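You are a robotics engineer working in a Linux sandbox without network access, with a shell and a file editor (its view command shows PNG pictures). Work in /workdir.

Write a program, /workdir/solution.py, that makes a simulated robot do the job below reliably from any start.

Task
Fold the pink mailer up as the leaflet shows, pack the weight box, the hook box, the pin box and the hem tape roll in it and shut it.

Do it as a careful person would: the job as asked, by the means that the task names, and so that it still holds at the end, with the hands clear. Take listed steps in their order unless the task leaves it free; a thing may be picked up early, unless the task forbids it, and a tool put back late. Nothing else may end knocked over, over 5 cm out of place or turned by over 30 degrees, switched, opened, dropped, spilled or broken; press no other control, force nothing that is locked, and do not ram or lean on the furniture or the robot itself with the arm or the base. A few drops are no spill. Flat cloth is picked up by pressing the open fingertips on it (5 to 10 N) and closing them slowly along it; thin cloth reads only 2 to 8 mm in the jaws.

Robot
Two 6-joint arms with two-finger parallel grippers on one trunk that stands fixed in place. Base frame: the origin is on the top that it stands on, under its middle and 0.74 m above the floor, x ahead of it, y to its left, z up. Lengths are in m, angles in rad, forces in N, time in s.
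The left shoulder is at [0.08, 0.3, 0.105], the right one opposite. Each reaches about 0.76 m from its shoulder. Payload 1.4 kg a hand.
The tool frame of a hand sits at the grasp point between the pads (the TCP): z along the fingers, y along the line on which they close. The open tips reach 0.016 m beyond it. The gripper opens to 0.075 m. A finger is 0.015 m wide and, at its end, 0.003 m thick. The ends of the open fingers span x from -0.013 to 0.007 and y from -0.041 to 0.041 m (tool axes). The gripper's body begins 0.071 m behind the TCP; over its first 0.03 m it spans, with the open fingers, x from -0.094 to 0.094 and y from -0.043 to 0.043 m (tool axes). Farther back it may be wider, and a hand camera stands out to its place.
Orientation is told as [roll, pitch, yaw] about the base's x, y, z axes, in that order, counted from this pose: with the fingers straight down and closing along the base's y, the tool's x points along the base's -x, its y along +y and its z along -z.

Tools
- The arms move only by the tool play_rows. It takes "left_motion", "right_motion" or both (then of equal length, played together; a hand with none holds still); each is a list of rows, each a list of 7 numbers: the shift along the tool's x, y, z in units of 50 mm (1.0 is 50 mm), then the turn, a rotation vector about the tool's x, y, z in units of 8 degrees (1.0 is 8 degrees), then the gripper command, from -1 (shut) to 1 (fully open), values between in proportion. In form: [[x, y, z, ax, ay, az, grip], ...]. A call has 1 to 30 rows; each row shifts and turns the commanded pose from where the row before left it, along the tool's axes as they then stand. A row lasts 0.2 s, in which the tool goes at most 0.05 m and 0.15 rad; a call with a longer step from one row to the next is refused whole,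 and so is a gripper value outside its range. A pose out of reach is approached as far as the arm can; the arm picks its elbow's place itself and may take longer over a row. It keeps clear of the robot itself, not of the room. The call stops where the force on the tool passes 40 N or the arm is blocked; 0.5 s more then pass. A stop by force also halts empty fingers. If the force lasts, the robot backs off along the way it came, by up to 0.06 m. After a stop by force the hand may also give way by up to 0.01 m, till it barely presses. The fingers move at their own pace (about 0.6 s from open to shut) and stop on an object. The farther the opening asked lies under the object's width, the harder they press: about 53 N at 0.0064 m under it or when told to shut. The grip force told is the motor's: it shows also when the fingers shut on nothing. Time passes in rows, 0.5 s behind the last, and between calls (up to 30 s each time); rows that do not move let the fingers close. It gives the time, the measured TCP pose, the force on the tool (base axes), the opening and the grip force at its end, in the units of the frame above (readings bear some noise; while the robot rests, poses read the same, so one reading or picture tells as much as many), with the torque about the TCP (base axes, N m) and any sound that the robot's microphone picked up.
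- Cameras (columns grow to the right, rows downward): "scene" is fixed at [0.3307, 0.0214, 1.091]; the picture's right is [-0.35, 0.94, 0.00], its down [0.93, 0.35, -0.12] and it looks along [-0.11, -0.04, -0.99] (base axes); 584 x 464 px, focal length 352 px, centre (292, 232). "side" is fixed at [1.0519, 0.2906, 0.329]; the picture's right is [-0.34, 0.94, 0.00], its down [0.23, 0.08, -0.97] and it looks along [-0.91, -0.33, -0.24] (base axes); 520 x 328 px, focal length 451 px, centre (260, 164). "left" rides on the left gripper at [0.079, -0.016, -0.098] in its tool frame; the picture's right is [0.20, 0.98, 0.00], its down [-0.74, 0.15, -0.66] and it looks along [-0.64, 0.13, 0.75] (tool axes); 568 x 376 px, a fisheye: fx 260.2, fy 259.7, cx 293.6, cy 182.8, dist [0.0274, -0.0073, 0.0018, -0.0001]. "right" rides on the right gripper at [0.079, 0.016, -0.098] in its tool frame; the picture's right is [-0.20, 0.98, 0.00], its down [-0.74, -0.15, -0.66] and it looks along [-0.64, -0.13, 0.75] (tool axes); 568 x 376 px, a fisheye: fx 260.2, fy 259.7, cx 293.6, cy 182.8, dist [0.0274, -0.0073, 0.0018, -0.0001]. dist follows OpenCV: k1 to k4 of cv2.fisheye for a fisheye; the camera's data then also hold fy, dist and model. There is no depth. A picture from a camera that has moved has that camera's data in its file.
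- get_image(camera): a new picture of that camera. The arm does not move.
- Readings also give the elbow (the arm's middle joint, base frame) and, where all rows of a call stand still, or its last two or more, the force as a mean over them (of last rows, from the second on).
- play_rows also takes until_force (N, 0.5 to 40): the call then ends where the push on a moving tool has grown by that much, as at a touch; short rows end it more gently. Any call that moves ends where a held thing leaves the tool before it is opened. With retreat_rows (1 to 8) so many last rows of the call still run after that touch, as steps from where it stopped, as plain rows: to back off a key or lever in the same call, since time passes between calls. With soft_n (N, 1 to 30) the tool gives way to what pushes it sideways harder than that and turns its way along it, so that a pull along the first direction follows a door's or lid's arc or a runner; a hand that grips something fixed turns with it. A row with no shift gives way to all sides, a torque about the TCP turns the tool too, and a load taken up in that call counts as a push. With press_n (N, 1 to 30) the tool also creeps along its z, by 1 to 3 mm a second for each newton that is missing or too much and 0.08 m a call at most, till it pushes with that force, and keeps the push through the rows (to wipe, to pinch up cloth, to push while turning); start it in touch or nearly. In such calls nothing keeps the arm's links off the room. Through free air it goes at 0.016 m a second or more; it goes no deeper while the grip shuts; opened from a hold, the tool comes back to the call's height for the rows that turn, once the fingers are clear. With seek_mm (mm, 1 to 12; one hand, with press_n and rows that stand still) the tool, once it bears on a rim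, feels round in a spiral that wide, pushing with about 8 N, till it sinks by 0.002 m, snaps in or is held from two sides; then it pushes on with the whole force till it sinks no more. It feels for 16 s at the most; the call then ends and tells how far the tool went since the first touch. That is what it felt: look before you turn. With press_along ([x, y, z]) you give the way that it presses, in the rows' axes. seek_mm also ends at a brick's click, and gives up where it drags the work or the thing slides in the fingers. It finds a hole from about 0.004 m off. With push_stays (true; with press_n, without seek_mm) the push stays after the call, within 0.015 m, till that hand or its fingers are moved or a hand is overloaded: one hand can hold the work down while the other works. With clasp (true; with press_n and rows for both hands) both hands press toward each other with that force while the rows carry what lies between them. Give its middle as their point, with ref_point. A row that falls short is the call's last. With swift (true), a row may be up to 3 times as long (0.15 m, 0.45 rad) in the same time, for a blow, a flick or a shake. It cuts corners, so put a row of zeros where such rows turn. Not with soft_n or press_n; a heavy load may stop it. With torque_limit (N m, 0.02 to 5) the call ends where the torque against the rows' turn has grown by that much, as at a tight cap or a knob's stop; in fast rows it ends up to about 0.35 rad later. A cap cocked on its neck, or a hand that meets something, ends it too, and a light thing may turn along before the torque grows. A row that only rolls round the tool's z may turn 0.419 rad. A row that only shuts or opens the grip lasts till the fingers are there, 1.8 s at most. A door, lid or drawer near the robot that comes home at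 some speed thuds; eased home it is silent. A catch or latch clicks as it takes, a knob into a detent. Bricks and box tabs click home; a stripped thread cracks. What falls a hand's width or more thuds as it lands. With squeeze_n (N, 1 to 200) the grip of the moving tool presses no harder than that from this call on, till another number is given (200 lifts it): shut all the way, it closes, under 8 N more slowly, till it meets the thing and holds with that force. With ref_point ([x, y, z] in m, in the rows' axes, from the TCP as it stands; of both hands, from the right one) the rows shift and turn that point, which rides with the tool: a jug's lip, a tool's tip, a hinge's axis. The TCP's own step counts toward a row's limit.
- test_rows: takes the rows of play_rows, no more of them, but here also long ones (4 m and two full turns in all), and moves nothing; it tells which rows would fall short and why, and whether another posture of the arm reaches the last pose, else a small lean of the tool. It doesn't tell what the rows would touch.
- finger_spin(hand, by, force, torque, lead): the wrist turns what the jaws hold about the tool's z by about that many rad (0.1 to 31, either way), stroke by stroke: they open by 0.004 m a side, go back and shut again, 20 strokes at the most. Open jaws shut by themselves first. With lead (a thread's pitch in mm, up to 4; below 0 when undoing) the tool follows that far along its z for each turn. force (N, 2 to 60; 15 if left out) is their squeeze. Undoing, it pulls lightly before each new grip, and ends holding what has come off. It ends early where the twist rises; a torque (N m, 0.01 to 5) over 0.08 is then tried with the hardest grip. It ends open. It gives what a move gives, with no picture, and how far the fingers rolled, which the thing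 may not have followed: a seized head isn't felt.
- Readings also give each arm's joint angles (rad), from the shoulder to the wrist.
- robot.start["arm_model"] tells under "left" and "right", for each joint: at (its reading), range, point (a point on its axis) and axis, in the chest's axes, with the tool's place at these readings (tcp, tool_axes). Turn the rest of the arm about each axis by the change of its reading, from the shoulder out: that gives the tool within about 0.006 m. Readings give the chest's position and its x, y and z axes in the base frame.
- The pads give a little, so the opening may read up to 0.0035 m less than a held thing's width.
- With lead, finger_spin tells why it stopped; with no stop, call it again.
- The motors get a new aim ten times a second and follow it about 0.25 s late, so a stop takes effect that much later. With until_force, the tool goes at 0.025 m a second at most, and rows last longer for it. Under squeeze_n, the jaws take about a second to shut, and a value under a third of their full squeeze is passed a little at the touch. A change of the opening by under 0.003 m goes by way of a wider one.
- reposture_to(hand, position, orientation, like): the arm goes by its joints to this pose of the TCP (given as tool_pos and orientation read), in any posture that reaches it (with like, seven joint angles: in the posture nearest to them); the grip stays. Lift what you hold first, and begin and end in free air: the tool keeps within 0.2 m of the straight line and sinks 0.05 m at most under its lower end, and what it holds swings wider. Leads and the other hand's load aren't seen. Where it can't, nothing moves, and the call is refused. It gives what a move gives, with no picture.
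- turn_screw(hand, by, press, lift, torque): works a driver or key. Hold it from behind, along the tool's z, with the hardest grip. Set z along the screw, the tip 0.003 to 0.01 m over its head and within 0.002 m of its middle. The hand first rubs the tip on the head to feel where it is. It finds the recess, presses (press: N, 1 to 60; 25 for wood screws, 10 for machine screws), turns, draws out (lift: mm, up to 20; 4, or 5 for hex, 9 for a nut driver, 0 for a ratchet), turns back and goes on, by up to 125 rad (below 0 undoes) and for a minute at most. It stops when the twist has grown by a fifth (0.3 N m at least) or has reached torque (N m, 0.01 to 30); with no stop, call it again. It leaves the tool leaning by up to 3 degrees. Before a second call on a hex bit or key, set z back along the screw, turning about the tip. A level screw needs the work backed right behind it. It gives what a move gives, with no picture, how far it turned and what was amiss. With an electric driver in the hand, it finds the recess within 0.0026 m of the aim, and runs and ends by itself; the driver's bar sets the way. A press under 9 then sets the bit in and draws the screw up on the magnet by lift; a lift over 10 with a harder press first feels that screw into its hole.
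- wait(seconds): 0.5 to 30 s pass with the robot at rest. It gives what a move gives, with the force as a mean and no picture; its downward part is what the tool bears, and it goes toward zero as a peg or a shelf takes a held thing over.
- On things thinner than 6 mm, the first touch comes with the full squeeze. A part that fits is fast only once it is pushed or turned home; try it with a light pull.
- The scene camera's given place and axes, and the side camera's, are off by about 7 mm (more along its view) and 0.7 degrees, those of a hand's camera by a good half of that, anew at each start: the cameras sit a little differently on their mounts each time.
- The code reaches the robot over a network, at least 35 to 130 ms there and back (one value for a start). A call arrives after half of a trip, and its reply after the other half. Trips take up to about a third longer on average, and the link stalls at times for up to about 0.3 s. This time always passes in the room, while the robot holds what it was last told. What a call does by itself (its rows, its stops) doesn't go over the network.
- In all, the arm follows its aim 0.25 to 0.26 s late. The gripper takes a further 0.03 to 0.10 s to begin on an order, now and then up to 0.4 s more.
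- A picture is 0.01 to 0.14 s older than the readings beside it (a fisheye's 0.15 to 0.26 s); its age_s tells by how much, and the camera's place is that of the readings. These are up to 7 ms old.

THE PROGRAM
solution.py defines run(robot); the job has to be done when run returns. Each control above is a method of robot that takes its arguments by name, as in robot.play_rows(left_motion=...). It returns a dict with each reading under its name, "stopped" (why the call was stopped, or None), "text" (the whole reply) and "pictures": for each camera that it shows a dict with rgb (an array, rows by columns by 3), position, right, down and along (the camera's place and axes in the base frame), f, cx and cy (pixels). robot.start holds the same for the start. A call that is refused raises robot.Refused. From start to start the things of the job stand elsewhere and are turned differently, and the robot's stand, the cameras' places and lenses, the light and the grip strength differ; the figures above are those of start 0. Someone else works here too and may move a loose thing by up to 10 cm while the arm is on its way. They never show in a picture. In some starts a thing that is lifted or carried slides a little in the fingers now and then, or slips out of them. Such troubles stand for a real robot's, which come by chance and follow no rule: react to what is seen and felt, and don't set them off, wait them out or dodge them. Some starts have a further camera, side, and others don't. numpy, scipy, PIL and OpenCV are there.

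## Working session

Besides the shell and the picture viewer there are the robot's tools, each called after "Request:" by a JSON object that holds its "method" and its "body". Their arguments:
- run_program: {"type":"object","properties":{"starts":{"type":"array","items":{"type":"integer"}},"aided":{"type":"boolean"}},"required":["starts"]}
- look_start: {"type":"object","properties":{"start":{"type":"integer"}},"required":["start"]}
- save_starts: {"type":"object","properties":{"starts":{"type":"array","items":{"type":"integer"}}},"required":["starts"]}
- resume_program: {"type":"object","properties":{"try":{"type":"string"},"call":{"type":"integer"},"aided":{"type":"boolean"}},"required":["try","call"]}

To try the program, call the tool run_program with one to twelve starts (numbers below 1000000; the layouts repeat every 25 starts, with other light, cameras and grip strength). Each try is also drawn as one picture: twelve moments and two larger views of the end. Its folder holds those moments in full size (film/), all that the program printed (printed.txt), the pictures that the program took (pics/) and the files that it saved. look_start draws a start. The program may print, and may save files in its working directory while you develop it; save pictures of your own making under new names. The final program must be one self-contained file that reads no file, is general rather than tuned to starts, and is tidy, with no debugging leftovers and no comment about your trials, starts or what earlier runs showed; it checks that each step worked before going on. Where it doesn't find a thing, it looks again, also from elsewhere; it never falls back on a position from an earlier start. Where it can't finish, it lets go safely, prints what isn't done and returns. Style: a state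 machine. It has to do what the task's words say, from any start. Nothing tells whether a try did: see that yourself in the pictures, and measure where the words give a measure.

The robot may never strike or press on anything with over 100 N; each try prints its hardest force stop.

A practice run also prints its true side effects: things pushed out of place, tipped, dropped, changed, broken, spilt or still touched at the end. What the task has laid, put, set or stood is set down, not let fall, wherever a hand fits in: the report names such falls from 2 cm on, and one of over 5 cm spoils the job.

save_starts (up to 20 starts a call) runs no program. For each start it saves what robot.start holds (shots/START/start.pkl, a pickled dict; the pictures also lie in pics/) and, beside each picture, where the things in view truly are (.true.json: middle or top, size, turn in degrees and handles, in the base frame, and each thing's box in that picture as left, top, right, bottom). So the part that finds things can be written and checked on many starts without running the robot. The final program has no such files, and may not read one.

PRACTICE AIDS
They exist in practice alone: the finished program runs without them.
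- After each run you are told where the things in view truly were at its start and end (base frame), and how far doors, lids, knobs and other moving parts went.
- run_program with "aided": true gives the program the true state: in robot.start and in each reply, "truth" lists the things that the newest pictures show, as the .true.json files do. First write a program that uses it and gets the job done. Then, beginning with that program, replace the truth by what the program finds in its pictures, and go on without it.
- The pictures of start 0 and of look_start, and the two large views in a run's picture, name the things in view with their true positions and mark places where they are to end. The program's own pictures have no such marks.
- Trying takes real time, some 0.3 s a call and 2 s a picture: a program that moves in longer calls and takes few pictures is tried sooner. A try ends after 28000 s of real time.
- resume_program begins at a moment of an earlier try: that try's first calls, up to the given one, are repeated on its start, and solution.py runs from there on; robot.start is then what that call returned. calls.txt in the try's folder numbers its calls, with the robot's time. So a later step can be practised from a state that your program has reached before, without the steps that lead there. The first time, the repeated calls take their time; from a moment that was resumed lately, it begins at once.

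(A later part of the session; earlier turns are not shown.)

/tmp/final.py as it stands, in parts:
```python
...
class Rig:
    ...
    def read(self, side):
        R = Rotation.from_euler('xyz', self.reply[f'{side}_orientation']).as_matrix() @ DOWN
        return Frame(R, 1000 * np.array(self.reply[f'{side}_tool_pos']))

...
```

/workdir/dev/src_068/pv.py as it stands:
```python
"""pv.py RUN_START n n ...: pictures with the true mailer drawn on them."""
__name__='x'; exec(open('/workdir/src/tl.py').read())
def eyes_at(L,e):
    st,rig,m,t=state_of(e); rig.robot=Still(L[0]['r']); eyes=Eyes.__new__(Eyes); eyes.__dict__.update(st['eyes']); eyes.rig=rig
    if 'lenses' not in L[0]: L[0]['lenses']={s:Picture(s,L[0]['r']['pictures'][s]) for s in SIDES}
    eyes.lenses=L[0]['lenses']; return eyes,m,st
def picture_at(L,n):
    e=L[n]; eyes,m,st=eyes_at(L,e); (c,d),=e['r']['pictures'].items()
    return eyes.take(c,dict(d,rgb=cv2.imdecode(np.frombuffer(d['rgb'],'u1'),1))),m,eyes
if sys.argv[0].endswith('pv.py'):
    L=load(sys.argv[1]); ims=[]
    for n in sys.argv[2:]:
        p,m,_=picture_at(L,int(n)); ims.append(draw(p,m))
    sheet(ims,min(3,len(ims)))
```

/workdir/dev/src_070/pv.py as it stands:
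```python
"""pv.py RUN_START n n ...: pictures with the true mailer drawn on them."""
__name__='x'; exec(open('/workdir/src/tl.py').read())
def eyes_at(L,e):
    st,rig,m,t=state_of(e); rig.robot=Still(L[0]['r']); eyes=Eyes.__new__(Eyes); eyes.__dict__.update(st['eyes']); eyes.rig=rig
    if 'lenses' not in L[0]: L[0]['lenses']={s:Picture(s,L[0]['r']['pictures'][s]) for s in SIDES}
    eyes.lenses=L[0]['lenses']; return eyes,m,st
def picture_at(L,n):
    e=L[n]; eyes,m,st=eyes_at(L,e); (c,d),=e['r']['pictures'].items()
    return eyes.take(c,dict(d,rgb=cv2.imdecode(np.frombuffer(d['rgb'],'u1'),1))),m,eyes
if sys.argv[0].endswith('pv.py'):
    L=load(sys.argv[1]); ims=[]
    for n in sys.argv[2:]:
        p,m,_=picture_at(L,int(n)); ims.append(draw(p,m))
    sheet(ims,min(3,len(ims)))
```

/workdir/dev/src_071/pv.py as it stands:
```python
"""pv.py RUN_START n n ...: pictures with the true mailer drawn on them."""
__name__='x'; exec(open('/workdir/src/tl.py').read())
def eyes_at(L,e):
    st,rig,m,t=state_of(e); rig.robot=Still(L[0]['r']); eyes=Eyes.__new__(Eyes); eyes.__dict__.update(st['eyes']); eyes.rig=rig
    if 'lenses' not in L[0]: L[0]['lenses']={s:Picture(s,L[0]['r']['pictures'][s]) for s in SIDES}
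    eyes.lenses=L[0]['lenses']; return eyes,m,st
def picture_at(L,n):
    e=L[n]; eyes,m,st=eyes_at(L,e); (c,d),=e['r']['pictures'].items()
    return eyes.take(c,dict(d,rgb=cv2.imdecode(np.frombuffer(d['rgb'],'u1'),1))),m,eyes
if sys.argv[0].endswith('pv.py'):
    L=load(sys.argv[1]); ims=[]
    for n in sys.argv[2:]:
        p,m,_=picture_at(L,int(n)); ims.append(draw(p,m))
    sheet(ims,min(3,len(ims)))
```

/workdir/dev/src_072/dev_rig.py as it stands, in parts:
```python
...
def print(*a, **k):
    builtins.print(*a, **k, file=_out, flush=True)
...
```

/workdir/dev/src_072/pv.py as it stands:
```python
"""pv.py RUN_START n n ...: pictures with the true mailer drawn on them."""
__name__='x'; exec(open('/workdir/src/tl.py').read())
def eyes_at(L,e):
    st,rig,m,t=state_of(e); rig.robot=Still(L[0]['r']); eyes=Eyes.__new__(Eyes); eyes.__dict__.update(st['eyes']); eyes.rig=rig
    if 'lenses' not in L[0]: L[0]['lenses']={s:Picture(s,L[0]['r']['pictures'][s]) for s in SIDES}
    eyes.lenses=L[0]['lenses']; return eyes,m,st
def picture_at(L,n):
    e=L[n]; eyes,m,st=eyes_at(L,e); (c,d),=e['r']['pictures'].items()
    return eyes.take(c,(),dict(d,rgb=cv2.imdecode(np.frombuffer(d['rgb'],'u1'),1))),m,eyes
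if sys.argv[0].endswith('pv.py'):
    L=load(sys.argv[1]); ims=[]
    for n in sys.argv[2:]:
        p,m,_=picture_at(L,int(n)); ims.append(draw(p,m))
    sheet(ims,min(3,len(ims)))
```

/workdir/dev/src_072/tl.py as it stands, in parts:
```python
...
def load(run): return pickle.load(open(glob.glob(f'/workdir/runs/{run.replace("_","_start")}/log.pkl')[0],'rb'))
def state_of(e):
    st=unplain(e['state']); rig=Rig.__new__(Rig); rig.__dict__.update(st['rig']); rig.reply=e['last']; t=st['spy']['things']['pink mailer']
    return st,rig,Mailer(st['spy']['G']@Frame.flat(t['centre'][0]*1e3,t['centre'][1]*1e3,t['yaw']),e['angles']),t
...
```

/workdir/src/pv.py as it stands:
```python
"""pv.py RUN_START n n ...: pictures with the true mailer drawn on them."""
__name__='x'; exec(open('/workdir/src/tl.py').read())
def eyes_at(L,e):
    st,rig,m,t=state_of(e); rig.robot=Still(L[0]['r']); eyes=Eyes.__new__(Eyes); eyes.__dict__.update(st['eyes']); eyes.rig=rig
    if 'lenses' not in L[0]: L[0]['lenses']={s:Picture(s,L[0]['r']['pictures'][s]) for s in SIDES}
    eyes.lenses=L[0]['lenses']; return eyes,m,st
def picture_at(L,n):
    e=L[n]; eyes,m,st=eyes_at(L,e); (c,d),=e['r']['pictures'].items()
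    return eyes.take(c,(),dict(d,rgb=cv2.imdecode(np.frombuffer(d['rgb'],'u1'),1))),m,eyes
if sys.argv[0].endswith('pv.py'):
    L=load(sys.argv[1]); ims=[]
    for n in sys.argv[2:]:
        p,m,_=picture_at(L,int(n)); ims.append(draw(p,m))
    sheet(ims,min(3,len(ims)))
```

```bash
cd /workdir/src; cat d_motion.py
```

```text
# ---------------------------------------------------------------- moving

ROW_TURN = 0.115
FAST, STEADY, SLOW = 38.0, 10.0, 4.0


class Aim:
    """A tool pose to pass through, with the finger gap, the pace (mm a row) and the fingertips' push (N)."""

    def __init__(self, pose, gap, step=STEADY, push=(0, 0, 0)):
        self.pose, self.gap, self.step, self.push = pose, gap, step, np.array(push, float)

    def moved(self, change):
        return Aim(change @ self.pose, self.gap, self.step, change.R @ self.push)


def between(start, end, share):
    """The tool pose a share of the way from one to another, the fingertips going straight."""
    R = start.R @ turn(turn_vector(start.R.T @ end.R) * share)
    return Frame(R, start(TIP) * (1 - share) + end(TIP) * share - R @ TIP)


def row_count(start, end, step, swing=ROW_TURN):
    distance = max(np.linalg.norm(end.p - start.p), np.linalg.norm(end(TIP) - start(TIP)))
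    return max(1, int(np.ceil(max(distance / step, np.linalg.norm(turn_vector(start.R.T @ end.R)) / swing))))


def rows_needed(last, aim):
    return max(row_count(last.pose, aim.pose, aim.step), int(np.linalg.norm(aim.push - last.push) / 3))


def blend(last, aim, count):
    return [Aim(between(last.pose, aim.pose, share), last.gap + (aim.gap - last.gap) * share, aim.step,
                last.push + (aim.push - last.push) * share) for share in np.arange(1, count + 1) / count]


def joint_line(a, b, step=0.07):
    return np.linspace(a, b, int(np.abs(b - a).max() / step) + 2)


def joint_length(chain):
    return np.abs(np.diff(chain, axis=0)).max(1).sum()


def joints_of(side, pose):
    return solve_joints(side, pose.R, pose.p)[0][0]


class Rig:
    """The two arms. Poses are true ones: the joints' bias, drag and give are made up for."""

    def __init__(self, robot):
        self.robot = robot
        self.reply = robot.start
        self.bias = {side: np.zeros(6) for side in SIDES}
        self.foot = {side: Frame() for side in SIDES}
        self.slack = {side: np.zeros(6) for side in SIDES}
        self.clicks = 0
        self.sent, self.told = {}, {}
        for side in SIDES:
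            self.take_over(side, min(FULL_GAP, self.gap(side)))
        self.random = np.random.default_rng(0)

    def take_over(self, side, gap):
        self.sent[side] = self.read(side)
        self.told[side] = Aim(self.pose(side), gap)

    def correct(self, side, bias, shift):
        """Take an arm's joints and foot to be off by so much; the arm stays where it is."""
        told = self.told[side]
        joints = joints_of(side, self.foot[side].inverse() @ told.pose) + bias - self.bias[side]
        self.bias[side], self.foot[side] = bias, Frame(p=shift)
        self.told[side] = Aim(self.foot[side] @ tool_frame(side, joints), told.gap, told.step, told.push)

    def read(self, side):
        R = Rotation.from_euler('xyz', self.reply[f'{side}_orientation']).as_matrix() @ DOWN
        return Frame(R, 1000 * np.array(self.reply[f'{side}_tool_pos']))

    def gap(self, side):
        return 1000 * self.reply[f'{side}_finger_gap']

    def joints(self, side):
        return joints_of(side, self.read(side)) + self.bias[side]

    def pose(self, side):
        return self.foot[side] @ tool_frame(side, self.joints(side))

    def balls(self, side):
        """The arm where it is and where it has been sent."""
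        return arm_balls(side, [self.joints(side), joints_of(side, self.sent[side])], [self.gap(side)] * 2)

    def call(self, name, **arguments):
        try:
            reply = getattr(self.robot, name)(**arguments)
        except self.robot.Refused as refusal:
            raise Trouble(f'{name} was refused: {refusal}')
        self.clicks += str(reply.get('heard')).count('click')
        return reply

    def rest(self, seconds=0.5):
        self.reply = self.call('wait', seconds=seconds)

    def rows(self, side, way):
        """One aim for each row of a way."""
        return [row for last, aim in zip([self.told[side]] + way, way) for row in blend(last, aim, rows_needed(last, aim))]

    def paired_rows(self, aims):
        """Rows that bring both hands to their aims at the same time."""
        count = max(rows_needed(self.told[side], aim) for side, aim in aims.items())
        return {side: blend(self.told[side], aim, count) for side, aim in aims.items()}

    def command(self, side, aim):
        """The pose to ask for so that the soft, dragging joints come to rest at the aim."""
        q, last = (joints_of(side, self.foot[side].inverse() @ pose) for pose in (aim.pose, self.told[side].pose))
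        self.slack[side] = np.clip(self.slack[side] + 3 * (q - last) / DRAG, -1, 1)
        self.told[side] = aim
        return tool_frame(side, np.clip(straining(side, q, aim.push) - self.bias[side] + DRAG * self.slack[side], LOW, HIGH))

    def motions(self, path):
        """The robot's rows that lead through the commanded poses of one hand or both."""
        motions = {}
        for side, goals in path.items():
            steps = [last.inverse() @ goal.pose for last, goal in zip([self.sent[side]] + [goal.pose for goal in goals], goals)]
            motions[f'{side}_motion'] = [[*(step.p / 50).tolist(), *(np.degrees(turn_vector(step.R)) / 8).tolist(),
                                          float(np.clip(2 * goal.gap / FULL_GAP - 1, -1, 1))] for step, goal in zip(steps, goals)]
        return motions

    def own_gaps(self, side, path, shift=0.0):
        """How near the robot itself each of a hand's commanded poses comes."""
        def balls(hand):
            goals = path.get(hand, [Aim(self.sent[hand], self.gap(hand))])
            places = np.array([goal.pose.p for goal in goals]) + shift * (hand == side)
            return arm_balls(hand, solve_joints(hand, [goal.pose.R for goal in goals], places)[0], [goal.gap for goal in goals])

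        own = balls(side)
        return np.minimum(robot_gaps(own, [balls(OTHER[side])]), block_gaps(own[:, MOVING], RADII[MOVING], FEET) + 12)

    def eased(self, path):
        """The commanded poses, drawn a little away from the robot itself where it would not come so near."""
        for _ in range(5):
            gaps = {side: self.own_gaps(side, path) for side in path}
            verdict = self.call('test_rows', **self.motions(path)) if min(map(min, gaps.values())) < 26 else ()
            short = [side for side in path if f'{side} hand would fall short' in verdict]
            if not short:
                return path
            print('   eased', short, {s: round(g.min()) for s, g in gaps.items()})  #DEV
            for side in short:
                slopes = np.column_stack([self.own_gaps(side, path, axis) - gaps[side] for axis in np.eye(3)])
                lacks = np.maximum(0, gaps[side].min() + 4 - gaps[side])
                path[side] = [Aim(Frame(p=unit(slope + EZ * 1e-6) * lack) @ goal.pose, goal.gap)
                              for goal, slope, lack in zip(path[side], slopes, lacks)]
        raise Trouble('an arm would come too near the robot')

    def play(self, rows, loose=False, **options):
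        """Play rows of aims for one hand or both; the shorter list waits at its end.

        With `loose`, card that slides out from between the fingers is no reason to give up.
        """
        told, last, steps = dict(self.told), dict(self.sent), []
        for k in range(max(map(len, rows.values()))):
            aims = {side: some[min(k, len(some) - 1)] for side, some in rows.items()}
            goals = {side: self.command(side, aim) for side, aim in aims.items()}
            for left in range(max(row_count(last[side], goals[side], 45, 0.147) for side in rows), 0, -1):
                last = {side: between(last[side], goals[side], 1 / left) for side in rows}
                steps.append((aims, last))
        self.told = told
        while steps:
            path = self.eased({side: [Aim(poses[side], aims[side].gap) for aims, poses in steps[:30]] for side in rows})
            self.reply = self.call('play_rows', **self.motions(path), **options)
            why, (played, missing, note) = self.reply['stopped'], self.shortness(min(30, len(steps)))
            self.told.update(steps[played - 1][0])
            self.sent.update({side: goals[played - 1].pose for side, goals in path.items()})
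            for side in SIDES if why else ():
                self.take_over(side, self.told[side].gap)
            if why and 'left the tool' in why and loose:
                return self.play(self.paired_rows(steps[-1][0]), loose, **options)
            if why or missing > 6.5:
                raise (Slipped if 'left the tool' in str(why) else Trouble)(f'the arm was held up: {why or note}')
            steps = steps[played:]

    def shortness(self, count):
        """How many of the last call's rows were played, how far (mm) the last of them fell short, and why."""
        for key, note in self.reply.items():
            if 'out of reach' in key:
                metres = re.search(r'short by ([\d.]+)', note)
                return int(re.search(r'\d+', note).group()), 1000 * float(metres.group(1)) if metres else np.inf, note
        return count, 0.0, None

    def move(self, side, way, **options):
        self.play({side: self.rows(side, way)}, **options)

    def load(self, side):
        """The push (N) that would explain how far the fingertips are from where they were sent."""
        q = self.joints(side)
        torque = (joints_of(side, self.sent[side]) + self.bias[side] - q) * STIFFNESS
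        noise = DRAG * STIFFNESS
        motion = tip_motion(side, q)[0]
        return np.linalg.lstsq(motion / noise[:, None], torque / noise, rcond=None)[0]

    def lag(self, side):
        """How far the fingertips are short of their aim."""
        return self.told[side].pose(TIP) - self.pose(side)(TIP)

    def push_for(self, side, shift):
        """The push (N) that bends the arm so that the fingertips shift that far."""
        motion = tip_motion(side, self.joints(side))[0]
        return np.linalg.solve(motion.T @ (motion / STIFFNESS[:, None]), shift)

    def follow(self, stages, resting=None, most=6.0):
        """Pass through stages of aims, pushing up to `most` newtons harder where the fingertips lag.

        The `resting` hand bears on something firm, so its height is left alone.
        """
        extra = dict.fromkeys(SIDES, np.zeros(3))
        for aims in stages:
            for _ in range(3):
                self.play(self.paired_rows({side: Aim(aim.pose, aim.gap, aim.step, aim.push + extra[side])
                                            for side, aim in aims.items()}), True)
                lags = {side: self.lag(side) * [1, 1, side != resting] for side in aims}
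                self.watch(lags, extra)  #DEV
                for side, lag in lags.items():
                    push = extra[side] + 0.7 * self.push_for(side, lag)
                    extra[side] = push * min(1, most / (np.linalg.norm(push) + 1e-9))
                if max(map(np.linalg.norm, lags.values())) < 4.5:
                    break

    def clearance(self, side, joints, gap, blocks, other):
        """Gaps to the table and the things on it, and to the robot, for each posture."""
        balls = arm_balls(side, joints, gap)
        things = block_gaps(balls[:, MOVING], RADII[MOVING], blocks)
        return things, robot_gaps(balls, other)

    def route(self, side, start, goal, gap, blocks, margin):
        """Postures that lead through free air from one posture to another, by a narrower way if need be."""
        other = self.balls(OTHER[side])
        ends = self.clearance(side, np.array([start, goal]), gap, blocks, other)

        def advance(a, b):
            """The last posture on the straight way that is reached freely."""
            q = joint_line(a, b)
            away = [np.abs(q - end).max(1) * 40 for end in (start, goal)]
            free = wrist_reach(q) > min(85, wrist_reach([start, goal]).min() - 1)
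            for gaps, at_ends, wanted in zip(self.clearance(side, q, gap, blocks, other), ends, (margin, 25.0)):
                free &= gaps >= np.minimum(wanted, np.minimum(at_ends[0] + away[0], at_ends[1] + away[1]) - 2)
            return b if free.all() else q[max(0, free.argmin() - 1)]

        def shifted(q, shifts):
            pose = tool_frame(side, q)
            moved, room = solve_joints(side, [pose.R] * len(shifts), pose.p + np.array(shifts))
            return list(np.clip(moved, LOW + 0.03, HIGH - 0.03)[room > -0.3])

        def shortened(chain):
            if len(chain) < 3:
                return chain
            k = next((k for k in range(len(chain) - 1, 1, -1) if advance(chain[0], chain[k]) is chain[k]), 1)
            return chain[:1] + shortened(chain[k:])

        if advance(start, goal) is goal:
            return [start, goal]
        trees = []
        for end in (start, goal):
            back = -tool_frame(side, end).R[:, 2]
            ways = [way * reach for reach in (40, 90, 150) for way in (EZ, back, unit(EZ + back))]
            trees.append([[end]] + [[end, q] for q in shifted(end, ways) if advance(end, q) is q])
        joined = sorted(((a, b) for a in trees[0] for b in trees[1]), key=lambda pair: joint_length(pair[0] + pair[1][::-1]))
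        for a, b in joined[1:40]:
            if advance(a[-1], b[-1]) is b[-1]:
                return a + b[::-1]
        for attempt in range(400):
            via = start + (goal - start) * self.random.uniform(size=6) + self.random.normal(size=6) * 0.4
            via = np.clip(via - vec(0, 0.25, 0.2, 0, 0, 0), np.maximum(LOW + 0.1, vec(-3, -0.5, 0.9, -3, -3, -3)), HIGH - 0.1)
            chains = {}
            for k in (attempt % 2, 1 - attempt % 2):
                nearest = min(trees[k], key=lambda chain: np.abs(chain[-1] - via).sum())
                aim, via = via, advance(nearest[-1], via)
                chains[k] = nearest + [via]
                if np.abs(via - nearest[-1]).max() > 0.03:
                    trees[k].append(chains[k])
            if via is aim:
                return shortened(chains[0] + chains[1][-2::-1])
        if margin > 8:
            return self.route(side, start, goal, gap, blocks, margin / 2)
        raise Trouble(f'no free way for the {side} arm')

    def travel_rows(self, side, goal, gap, blocks, margin=18.0):
        last = self.told[side].pose
        (start, end), room = solve_joints(side, [last.R, goal.R], [last.p, goal.p])
        if room[1] < 0:
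            raise Trouble(f'a pose is out of the {side} arm\'s reach')
        chain = self.route(side, np.clip(start, LOW + 0.01, HIGH - 0.01), end, gap, blocks, margin)
        way = []
        for a, b in zip(chain, chain[1:]):
            fine = [tool_frame(side, q) for q in joint_line(a, b, 0.015)]
            for here, ahead in zip(fine, fine[1:] + [None]):
                if ahead is None or row_count(last, ahead, FAST) > 1:
                    way.append(Aim(here, gap, FAST))
                    last = here
        return self.rows(side, way)

    def travel(self, side, goal, gap, blocks, margin=18.0):
        self.play({side: self.travel_rows(side, goal, gap, blocks, margin)})
```

```bash
cd /workdir/src; cat > /tmp/st.py <<'E'
import sys
__name__='x'; exec(open('/workdir/src/tl.py').read())
L=load(sys.argv[1]); np.set_printoptions(precision=2,suppress=True,linewidth=160)
for n in map(int,sys.argv[2:]):
    e=L[n]; st,rig,m,t=state_of(e); r=e['r']
    print(n,e['name'],{k:v for k,v in r.items() if k not in('pictures','text','truth') and ('left' in k and 'l' in 'l' or 'right' in k and 0 or k in('stopped','t'))})
    print(list(e.keys()))
    a=e.get('a') or e.get('k') or e.get('args')
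    if a:
        for k,v in a.items(): print(k,np.array(v))
E
python3 /tmp/st.py 073_115 199 202 | cut -c1-700; python3 pv.py 073_115 200 201 208 209 210
```

```text
199 play_rows {'stopped': None, 't': 317.5, 'left_tool_pos': [0.1529, 0.0858, 0.0291], 'left_orientation': [0.463, -0.701, -2.141], 'left_wrist_force': [-0.1, -1.0, 0.5], 'left_ft_torque': [-0.01, 0.0, 0.0], 'left_finger_gap': 0.0, 'left_gripper_force': 44.0, 'left_joint angles': [1.086, -0.717, 0.0, 2.852, 0.23, 1.285, -0.766], 'left_elbow': [-0.0119, 0.436, 0.3041], "left joints allow a turn about the tool's z of": [1.222, -0.349]}
['n', 'name', 'kw', 'r', 'last', 'angles', 'fresh', 'state']
202 play_rows {'stopped': 'stopped in row 8 (left hand): the force on the tool passed its limit at 40 N (the readings are from after the stop); the commanded pose is now the measured one', 't': 320.0, 'left_tool_pos': [0.1944, 0.1042, 0.0092], 'left_orientation': [0.395, -0.716, -1.747], 'left_wrist_force': [-0.4, -0.4, 0.0], 'left_ft_torque': [-0.01, -0.03, 0.01], 'left_finger_gap': 0.0, 'left_gripper_force': 0.0, 'left_joint angles': [0.958, -0.616, 0.0, 2.896, 0.075, 1.412, -0.574], 'left_elbow': [-0.0159, 0.4081, 0.321], "left joints allow a turn about the tool's z of": [1.047, -0.349], 'stopped in row 8 (left hand)': 'the force on the tool passed its limit at 40 N (the readings are from
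['n', 'name', 'kw', 'r', 'last', 'angles', 'fresh', 'state']
```

View /workdir/dev/v.png

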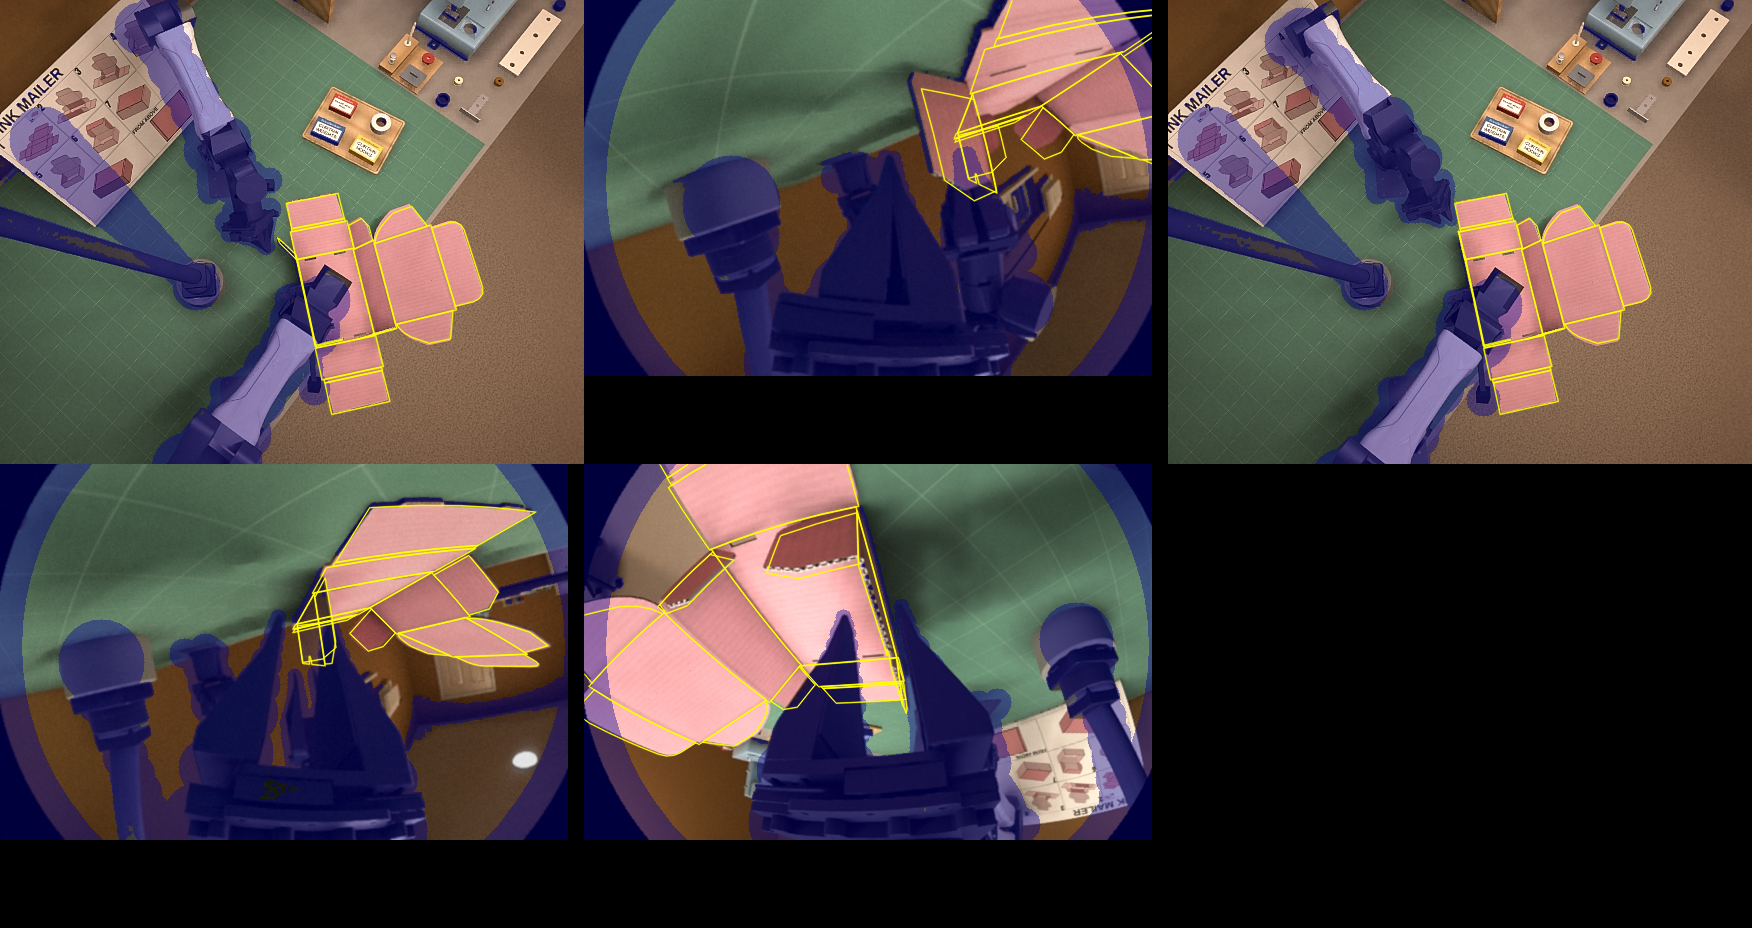

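```bash
cd /workdir/src; python3 tl.py 073_106 216 236 bw,low,rbe lr; echo; python3 tl.py 073_118 406 453 bw,lid,tf,rlw lr;  python3 pv.py 073_117 349 388 399 415 428 426
```

```text
217 292 -52 -91 t1 bw=88 low=0? rbe=91 | l -331 46 194 (0 -1 0) F -1 -2 5 g0 | r 92 19 21 (-1 22 24) F 8 -27 13 g2  
218 292 -52 -91 t1 bw=88 low=0? rbe=90 | l -253 4 77 (-81 40 111) F -47 -36 4 g0 | r 92 19 21 (-1 2 4) F 0 -1 -3 g2  
221 302 -52 -101 t10 bw=92 low=0? rbe=80 | l -249 -44 77 (0 -6 3) F -4 0 4 g0 | r 102 20 16 (-14 6 9) F 4 1 -7 g2  
222 302 -52 -102 t10 bw=92 low=0? rbe=80 | l -253 -48 26 (3 1 52) F -6 -13 10 g0 | r 102 22 16 (-10 7 10) F 0 -1 -2 g2  
223 302 -52 -102 t10 bw=92 low=1 rbe=80 | l -212 -41 23 (-41 -7 3) F -54 -31 34 g0 | r 102 22 16 (-10 7 10) F 0 -1 -2 g2  
224 304 -51 -100 t5 bw=92 low=10 rbe=83 | l -211 -35 22 (-2 0 1) F -2 -1 1 g0 | r 98 18 21 (-4 5 5) F -6 2 -21 g2  
225 304 -51 -100 t5 bw=92 low=32 rbe=83 | l -184 -30 72 (-28 -4 -49) F -23 -2 15 g0 | r 98 19 21 (-8 4 4) F 0 0 -4 g2  
226 304 -51 -100 t4 bw=92 low=62 rbe=84 | l -147 -26 96 (-37 -4 -22) F -42 -14 25 g20 | r 97 19 21 (-7 3 4) F 0 -1 -4 g2  
227 303 -52 -99  bw=92? low=88 rbe=84 | l -112 -18 93 (-37 -3 4) F -47 -16 25 g59 | r 96 19 21 (-7 3 4) F 0 -1 -4 g2  
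230 303 -52 -99  bw=92? low=90 rbe=84 | l -115 -17 91 (-2 1 1) F 1 0 0 g75 | r 96 19 21 (-7 3 4) F 0 -1 -4 g2  
231 303 -52 -99  bw=88 low=49 rbe=84 | l -154 -32 119 (37 16 -27) F 60 28 -34 g75 | r 96 19 21 (-7 3 4) F 0 -1 -4 g2  
232 304 -50 -98  bw=73 low=50 rbe=84 | l -152 -30 119 (-1 0 1) F -5 -2 4 g75 | r 96 19 22 (-5 1 3) F 0 -1 -5 g26  
233 304 -50 -98  bw=73? low=50 rbe=84 | l -152 -30 119 (-1 0 0) F -5 -2 4 g75 | r 96 0 69 (-5 20 -44) F -7 16 -40 g26  

406 277 -2 -90  bw=88 lid=-49 tf=-1 rlw=1 | l -29 182 187 (-69 -211 -104) F 22 2 -69 g62 | r 279 67 195 (-1 0 -4) F 0 0 1 g22  
409 279 -1 -91  bw=88 lid=-57 tf=55 rlw=1 | l 5 171 155 (-31 5 33) F -15 -5 14 g3 | r 279 70 195 (-1 0 -4) F 0 0 1 g22  
410 255 -3 -90  bw=88 lid=-15 tf=18 rlw=1 | l 7 97 211 (-2 107 -58) F -8 0 5 g3 | r 278 89 195 (-1 0 -4) F 0 0 1 g22  
414 255 -3 -90  bw=88 lid=-16 tf=19 rlw=1 | l 0 103 212 (-2 -10 1) F -1 -2 1 g3 | r 280 90 195 (-1 0 -4) F 0 0 1 g22  
418 255 -3 -90  bw=88 lid=-16 tf=20 rlw=1 | l 0 106 213 (-2 -10 1) F -1 -2 -6 g3 | r 167 99 157 (110 -9 32) F 64 -66 11 g0  
419 255 -3 -90  bw=88 lid=-16 tf=20 rlw=1 | l 0 106 213 (-1 -11 1) F -1 -2 -6 g3 | r 129 113 127 (37 -15 32) F 48 -32 16 g0  
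422 253 -2 -90  bw=88 lid=-17 tf=20 rlw=10 | l 0 109 213 (-1 -11 2) F -1 -2 -6 g3 | r 130 87 136 (2 30 -3) F -2 4 -1 g0  
423 235 5 -92  bw=88 lid=-23 tf=24 rlw=13 | l -1 122 208 (5 4 5) F 0 0 -6 g3 | r 134 93 138 (-1 17 -1) F -4 1 -1 g0  
424 233 5 -92  bw=88 lid=-24 tf=25 rlw=14 | l 0 123 207 (3 4 6) F 0 0 -5 g3 | r 134 94 139 (-1 2 3) F 0 -1 1 g0  
425 233 5 -93  bw=88 lid=-25 tf=26 rlw=14 | l -1 124 207 (2 3 7) F 0 0 -6 g3 | r 133 97 139 (-1 2 3) F 0 -1 1 g0  
428 207 14 -93  bw=88 lid=-31 tf=30 rlw=28 | l 0 139 200 (9 15 14) F 2 2 -6 g3 | r 128 98 140 (12 29 1) F 25 -7 11 g0  
429 207 14 -93  bw=88 lid=-33 tf=31 rlw=31 | l 1 142 198 (8 13 16) F 0 0 -4 g3 | r 127 97 142 (-1 0 5) F -3 -1 1 g0  
430 206 14 -94  bw=88 lid=-34 tf=33 rlw=36 | l -1 144 196 (7 11 18) F 2 2 -5 g3 | r 125 100 143 (-1 0 3) F -3 -2 2 g0  
431 205 14 -93  bw=88 lid=-35 tf=33 rlw=62 | l 1 144 196 (8 12 18) F 3 2 -6 g3 | r 112 94 146 (14 5 0) F 17 -1 8 g0  
432 205 14 -93  bw=88 lid=-35 tf=33 rlw=62 | l 1 144 196 (8 12 18) F 0 0 -3 g3 | r 112 94 147 (0 -1 2) F -3 -1 0 g0  
433 205 14 -93  bw=88 lid=-36 tf=34 rlw=64 | l 1 146 194 (8 10 19) F 2 1 -4 g3 | r 112 94 147 (0 -1 2) F -3 -1 1 g0  
436 204 14 -93  bw=88 lid=-36 tf=34 rlw=100 | l 0 146 194 (8 12 19) F 3 2 -5 g3 | r 90 86 148 (22 7 0) F 29 -1 8 g0  
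437 204 13 -93  bw=88 lid=-36 tf=34 rlw=100 | l -1 146 194 (8 12 19) F 1 -1 -3 g3 | r 88 84 148 (1 -3 0) F -4 0 0 g0  
438 204 13 -93  bw=88 lid=-36 tf=35 rlw=101 | l 0 146 194 (8 11 20) F 3 1 -4 g3 | r 88 83 148 (1 -2 0) F -3 -1 0 g0  
439 202 13 -92  bw=88 lid=-36 tf=35 rlw=123 | l 1 146 194 (10 13 19) F 4 2 -5 g3 | r 75 88 145 (15 -6 3) F 24 -9 5 g0  
440 202 13 -92  bw=88 lid=-36 tf=35 rlw=123 | l 1 147 194 (9 13 19) F 1 -1 -2 g3 | r 76 88 145 (1 -3 1) F -4 1 -2 g0  
441 202 13 -92  bw=88 lid=-36 tf=35 rlw=123 | l 1 147 194 (9 12 20) F 3 0 -4 g3 | r 76 87 144 (0 -2 2) F -3 0 -2 g0  
444 201 12 -91  bw=88 lid=-36 tf=35 rlw=137 | l 2 146 194 (10 13 20) F 4 1 -5 g3 | r 67 90 140 (7 -7 6) F 16 -8 3 g0  
445 201 12 -91  bw=88 lid=-36 tf=35 rlw=135 | l 2 147 194 (10 13 20) F 1 -2 -2 g3 | r 67 88 140 (0 -5 2) F -2 2 -2 g0  
446 201 12 -91  bw=88 lid=-36 tf=35 rlw=134 | l 3 147 194 (9 13 20) F 3 0 -3 g3 | r 68 87 140 (-1 -4 2) F -1 0 -2 g0  
447 201 12 -92  bw=88 lid=-36 tf=35 rlw=134 | l 0 147 194 (9 13 20) F 4 0 -4 g3 | r 66 88 139 (-1 -4 2) F 0 -1 -1 g0  
448 201 12 -92  bw=88 lid=-37 tf=35 rlw=109 | l -2 148 193 (11 12 21) F 4 0 -4 g3 | r 80 75 144 (-14 10 -2) F -26 7 -8 g0  
449 201 12 -92  bw=88 lid=-37 tf=35 rlw=92 | l -2 148 193 (11 12 21) F 0 0 -3 g3 | r 93 72 146 (-14 4 1) F -26 6 -6 g0  
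450 201 12 -91  bw=88 lid=-37 tf=35 rlw=78 | l 1 148 193 (11 12 21) F 0 0 -3 g3 | r 131 74 144 (-36 -3 5) F -69 14 -22 g0  
```

View /workdir/dev/v.png

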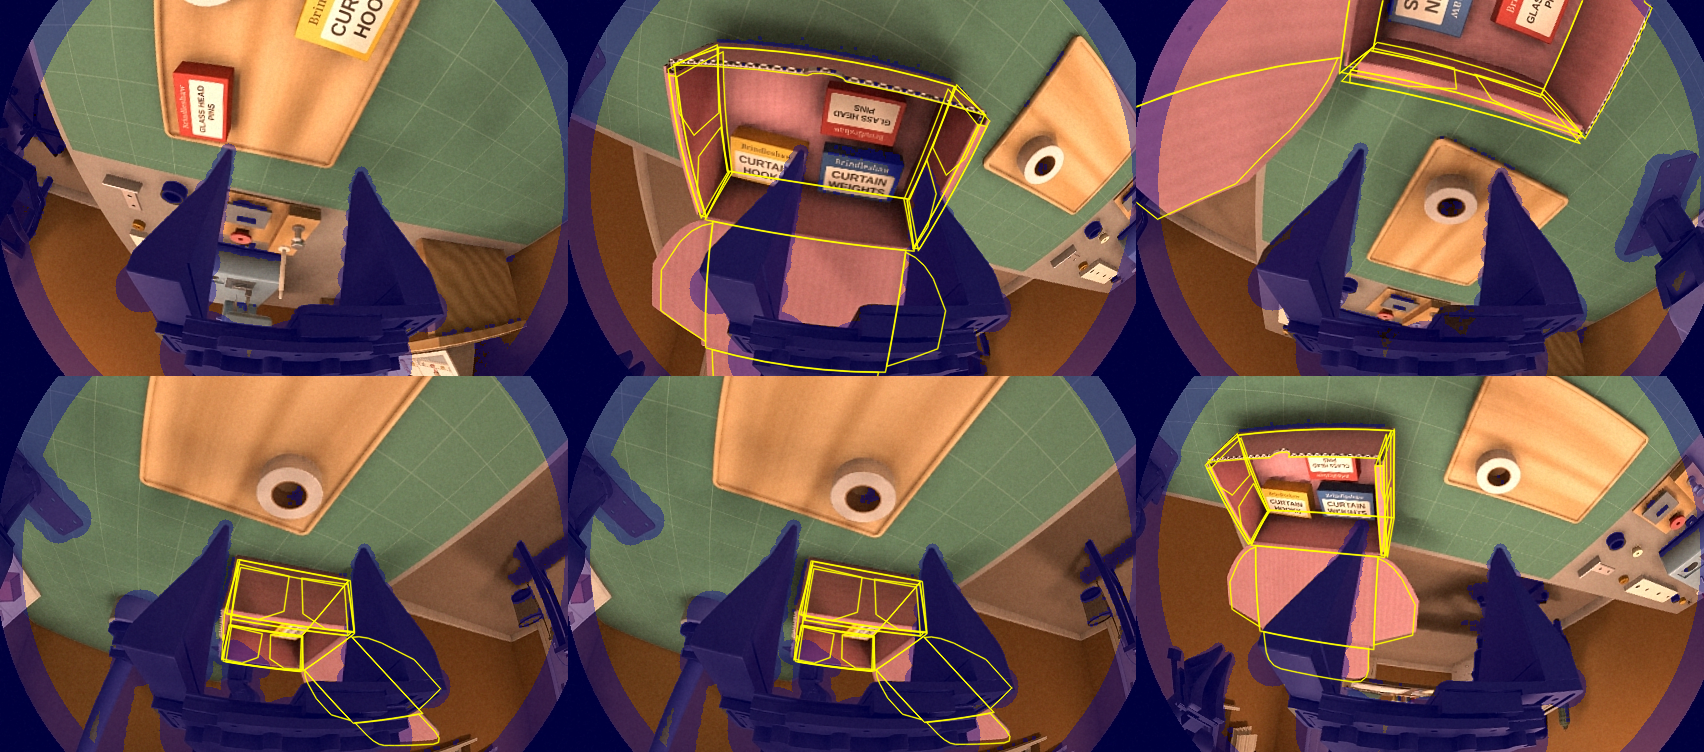

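```bash
cd /workdir/src; cat /tmp/te2.py; cat > /tmp/col.py <<'E'
import sys
__name__='x'; exec(open('/workdir/src/pv.py').read())
L=load('073_117'); np.set_printoptions(precision=2,suppress=True)
for n,pts in ((415,[(265,118),(310,120),(250,60),(330,30),(200,60),(120,60)]),(349,[(345,20),(205,125),(260,100)]),(388,[(295,118),(300,170),(180,172),(485,165),(200,110)]),(399,[(295,205),(330,205),(290,250)]),(426,[(345,95),(400,60)])):
    p,m,_=picture_at(L,n)
    print(n,[ (lambda c:((c/(c.max()+8)).round(2).tolist(),int(c.max())))(np.percentile(p.rgb[v-3:v+4,u-3:u+4].reshape(-1,3),70,axis=0).astype(float)) for u,v in pts])
E
python3 /tmp/col.py; ls /workdir/runs | grep -E "^07[0-3]" | tr '\n' ' '
```

```text
import sys; args=sys.argv[1:]; sys.argv=['x']; exec(open('/workdir/src/te.py').read())
for run in args:
    E=[]
    for k,pics,eyes in looks(run):
        if k['number']<10: continue
        X=k['expected']
        if np.linalg.norm(X[0].frame.p)>600: X=[x.moved(k['truth'].frame) for x in X]
        if k['number']>10:
            L=load(run) if not E else L; n=k['n']-len(k['cameras'])+1; e=L[n]; (c,d),=e['r']['pictures'].items()
            eyes,_,_=eyes_at(L,e); pics[0]=eyes.take(c,[np.r_[X[0].frame(vec(x, y, 14)), 22] for x in range(-66, 67, 22) for y in (-32, 0, 32)],dict(d,rgb=cv2.imdecode(np.frombuffer(d['rgb'],'u1'),1)))
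        else: L=load(run)
        m=eyes.track(pics,X,k['doubt']); T=k['truth']; d=T.frame.inverse()@m.frame; o=T.frame.inverse()@k['got'].frame
        err=[m.angles[n]-T.angles[n] for n in ('lid','tuck flap')+WINGS if n in k['fresh']]; old=[k['got'].angles[n]-T.angles[n] for n in ('lid','tuck flap')+WINGS if n in k['fresh']]
        E.append([np.linalg.norm(d.p),abs(d.yaw),max(np.abs(err+[0])),min(20,np.linalg.norm(o.p)),abs(o.yaw),max(np.abs(old+[0])),eyes.more*100])
    E=np.array(E); print(run,len(E),'mean',E.mean(0),'max',E.max(0)[:6],'agree min',E[:,6].min())
415 [([0.97, 0.77, 0.65], 232), ([0.97, 0.77, 0.64], 235), ([0.97, 0.66, 0.4], 227), ([0.97, 0.65, 0.4], 231), ([0.96, 0.63, 0.37], 205), ([0.8, 0.94, 0.68], 117)]
349 [([0.97, 0.95, 0.82], 255), ([0.97, 0.97, 0.83], 255), ([0.97, 0.74, 0.48], 255)]
388 [([0.96, 0.76, 0.62], 195), ([0.95, 0.88, 0.87], 144), ([0.97, 0.75, 0.61], 224), ([0.97, 0.83, 0.7], 250), ([0.97, 0.57, 0.52], 239)]
399 [([0.97, 0.76, 0.64], 223), ([0.97, 0.76, 0.63], 222), ([0.97, 0.69, 0.43], 255)]
426 [([0.97, 0.97, 0.85], 255), ([0.97, 0.73, 0.46], 255)]
070_start50 070_start51 070_start54 070_start56 070_start58 070_start59 070_start61 070_start62 070_start63 070_start67 070_start68 070_start70 071_start75 071_start76 071_start77 071_start79 071_start81 071_start83 071_start84 071_start86 071_start87 071_start91 071_start92 071_start93 072_start100 072_start101 072_start102 072_start103 072_start104 072_start105 072_start106 072_start107 072_start108 072_start109 072_start110 072_start111 073_start100 073_start103 073_start106 073_start107 073_start108 073_start112 073_start113 073_start114 073_start115 073_start116 073_start117 073_start118 
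```

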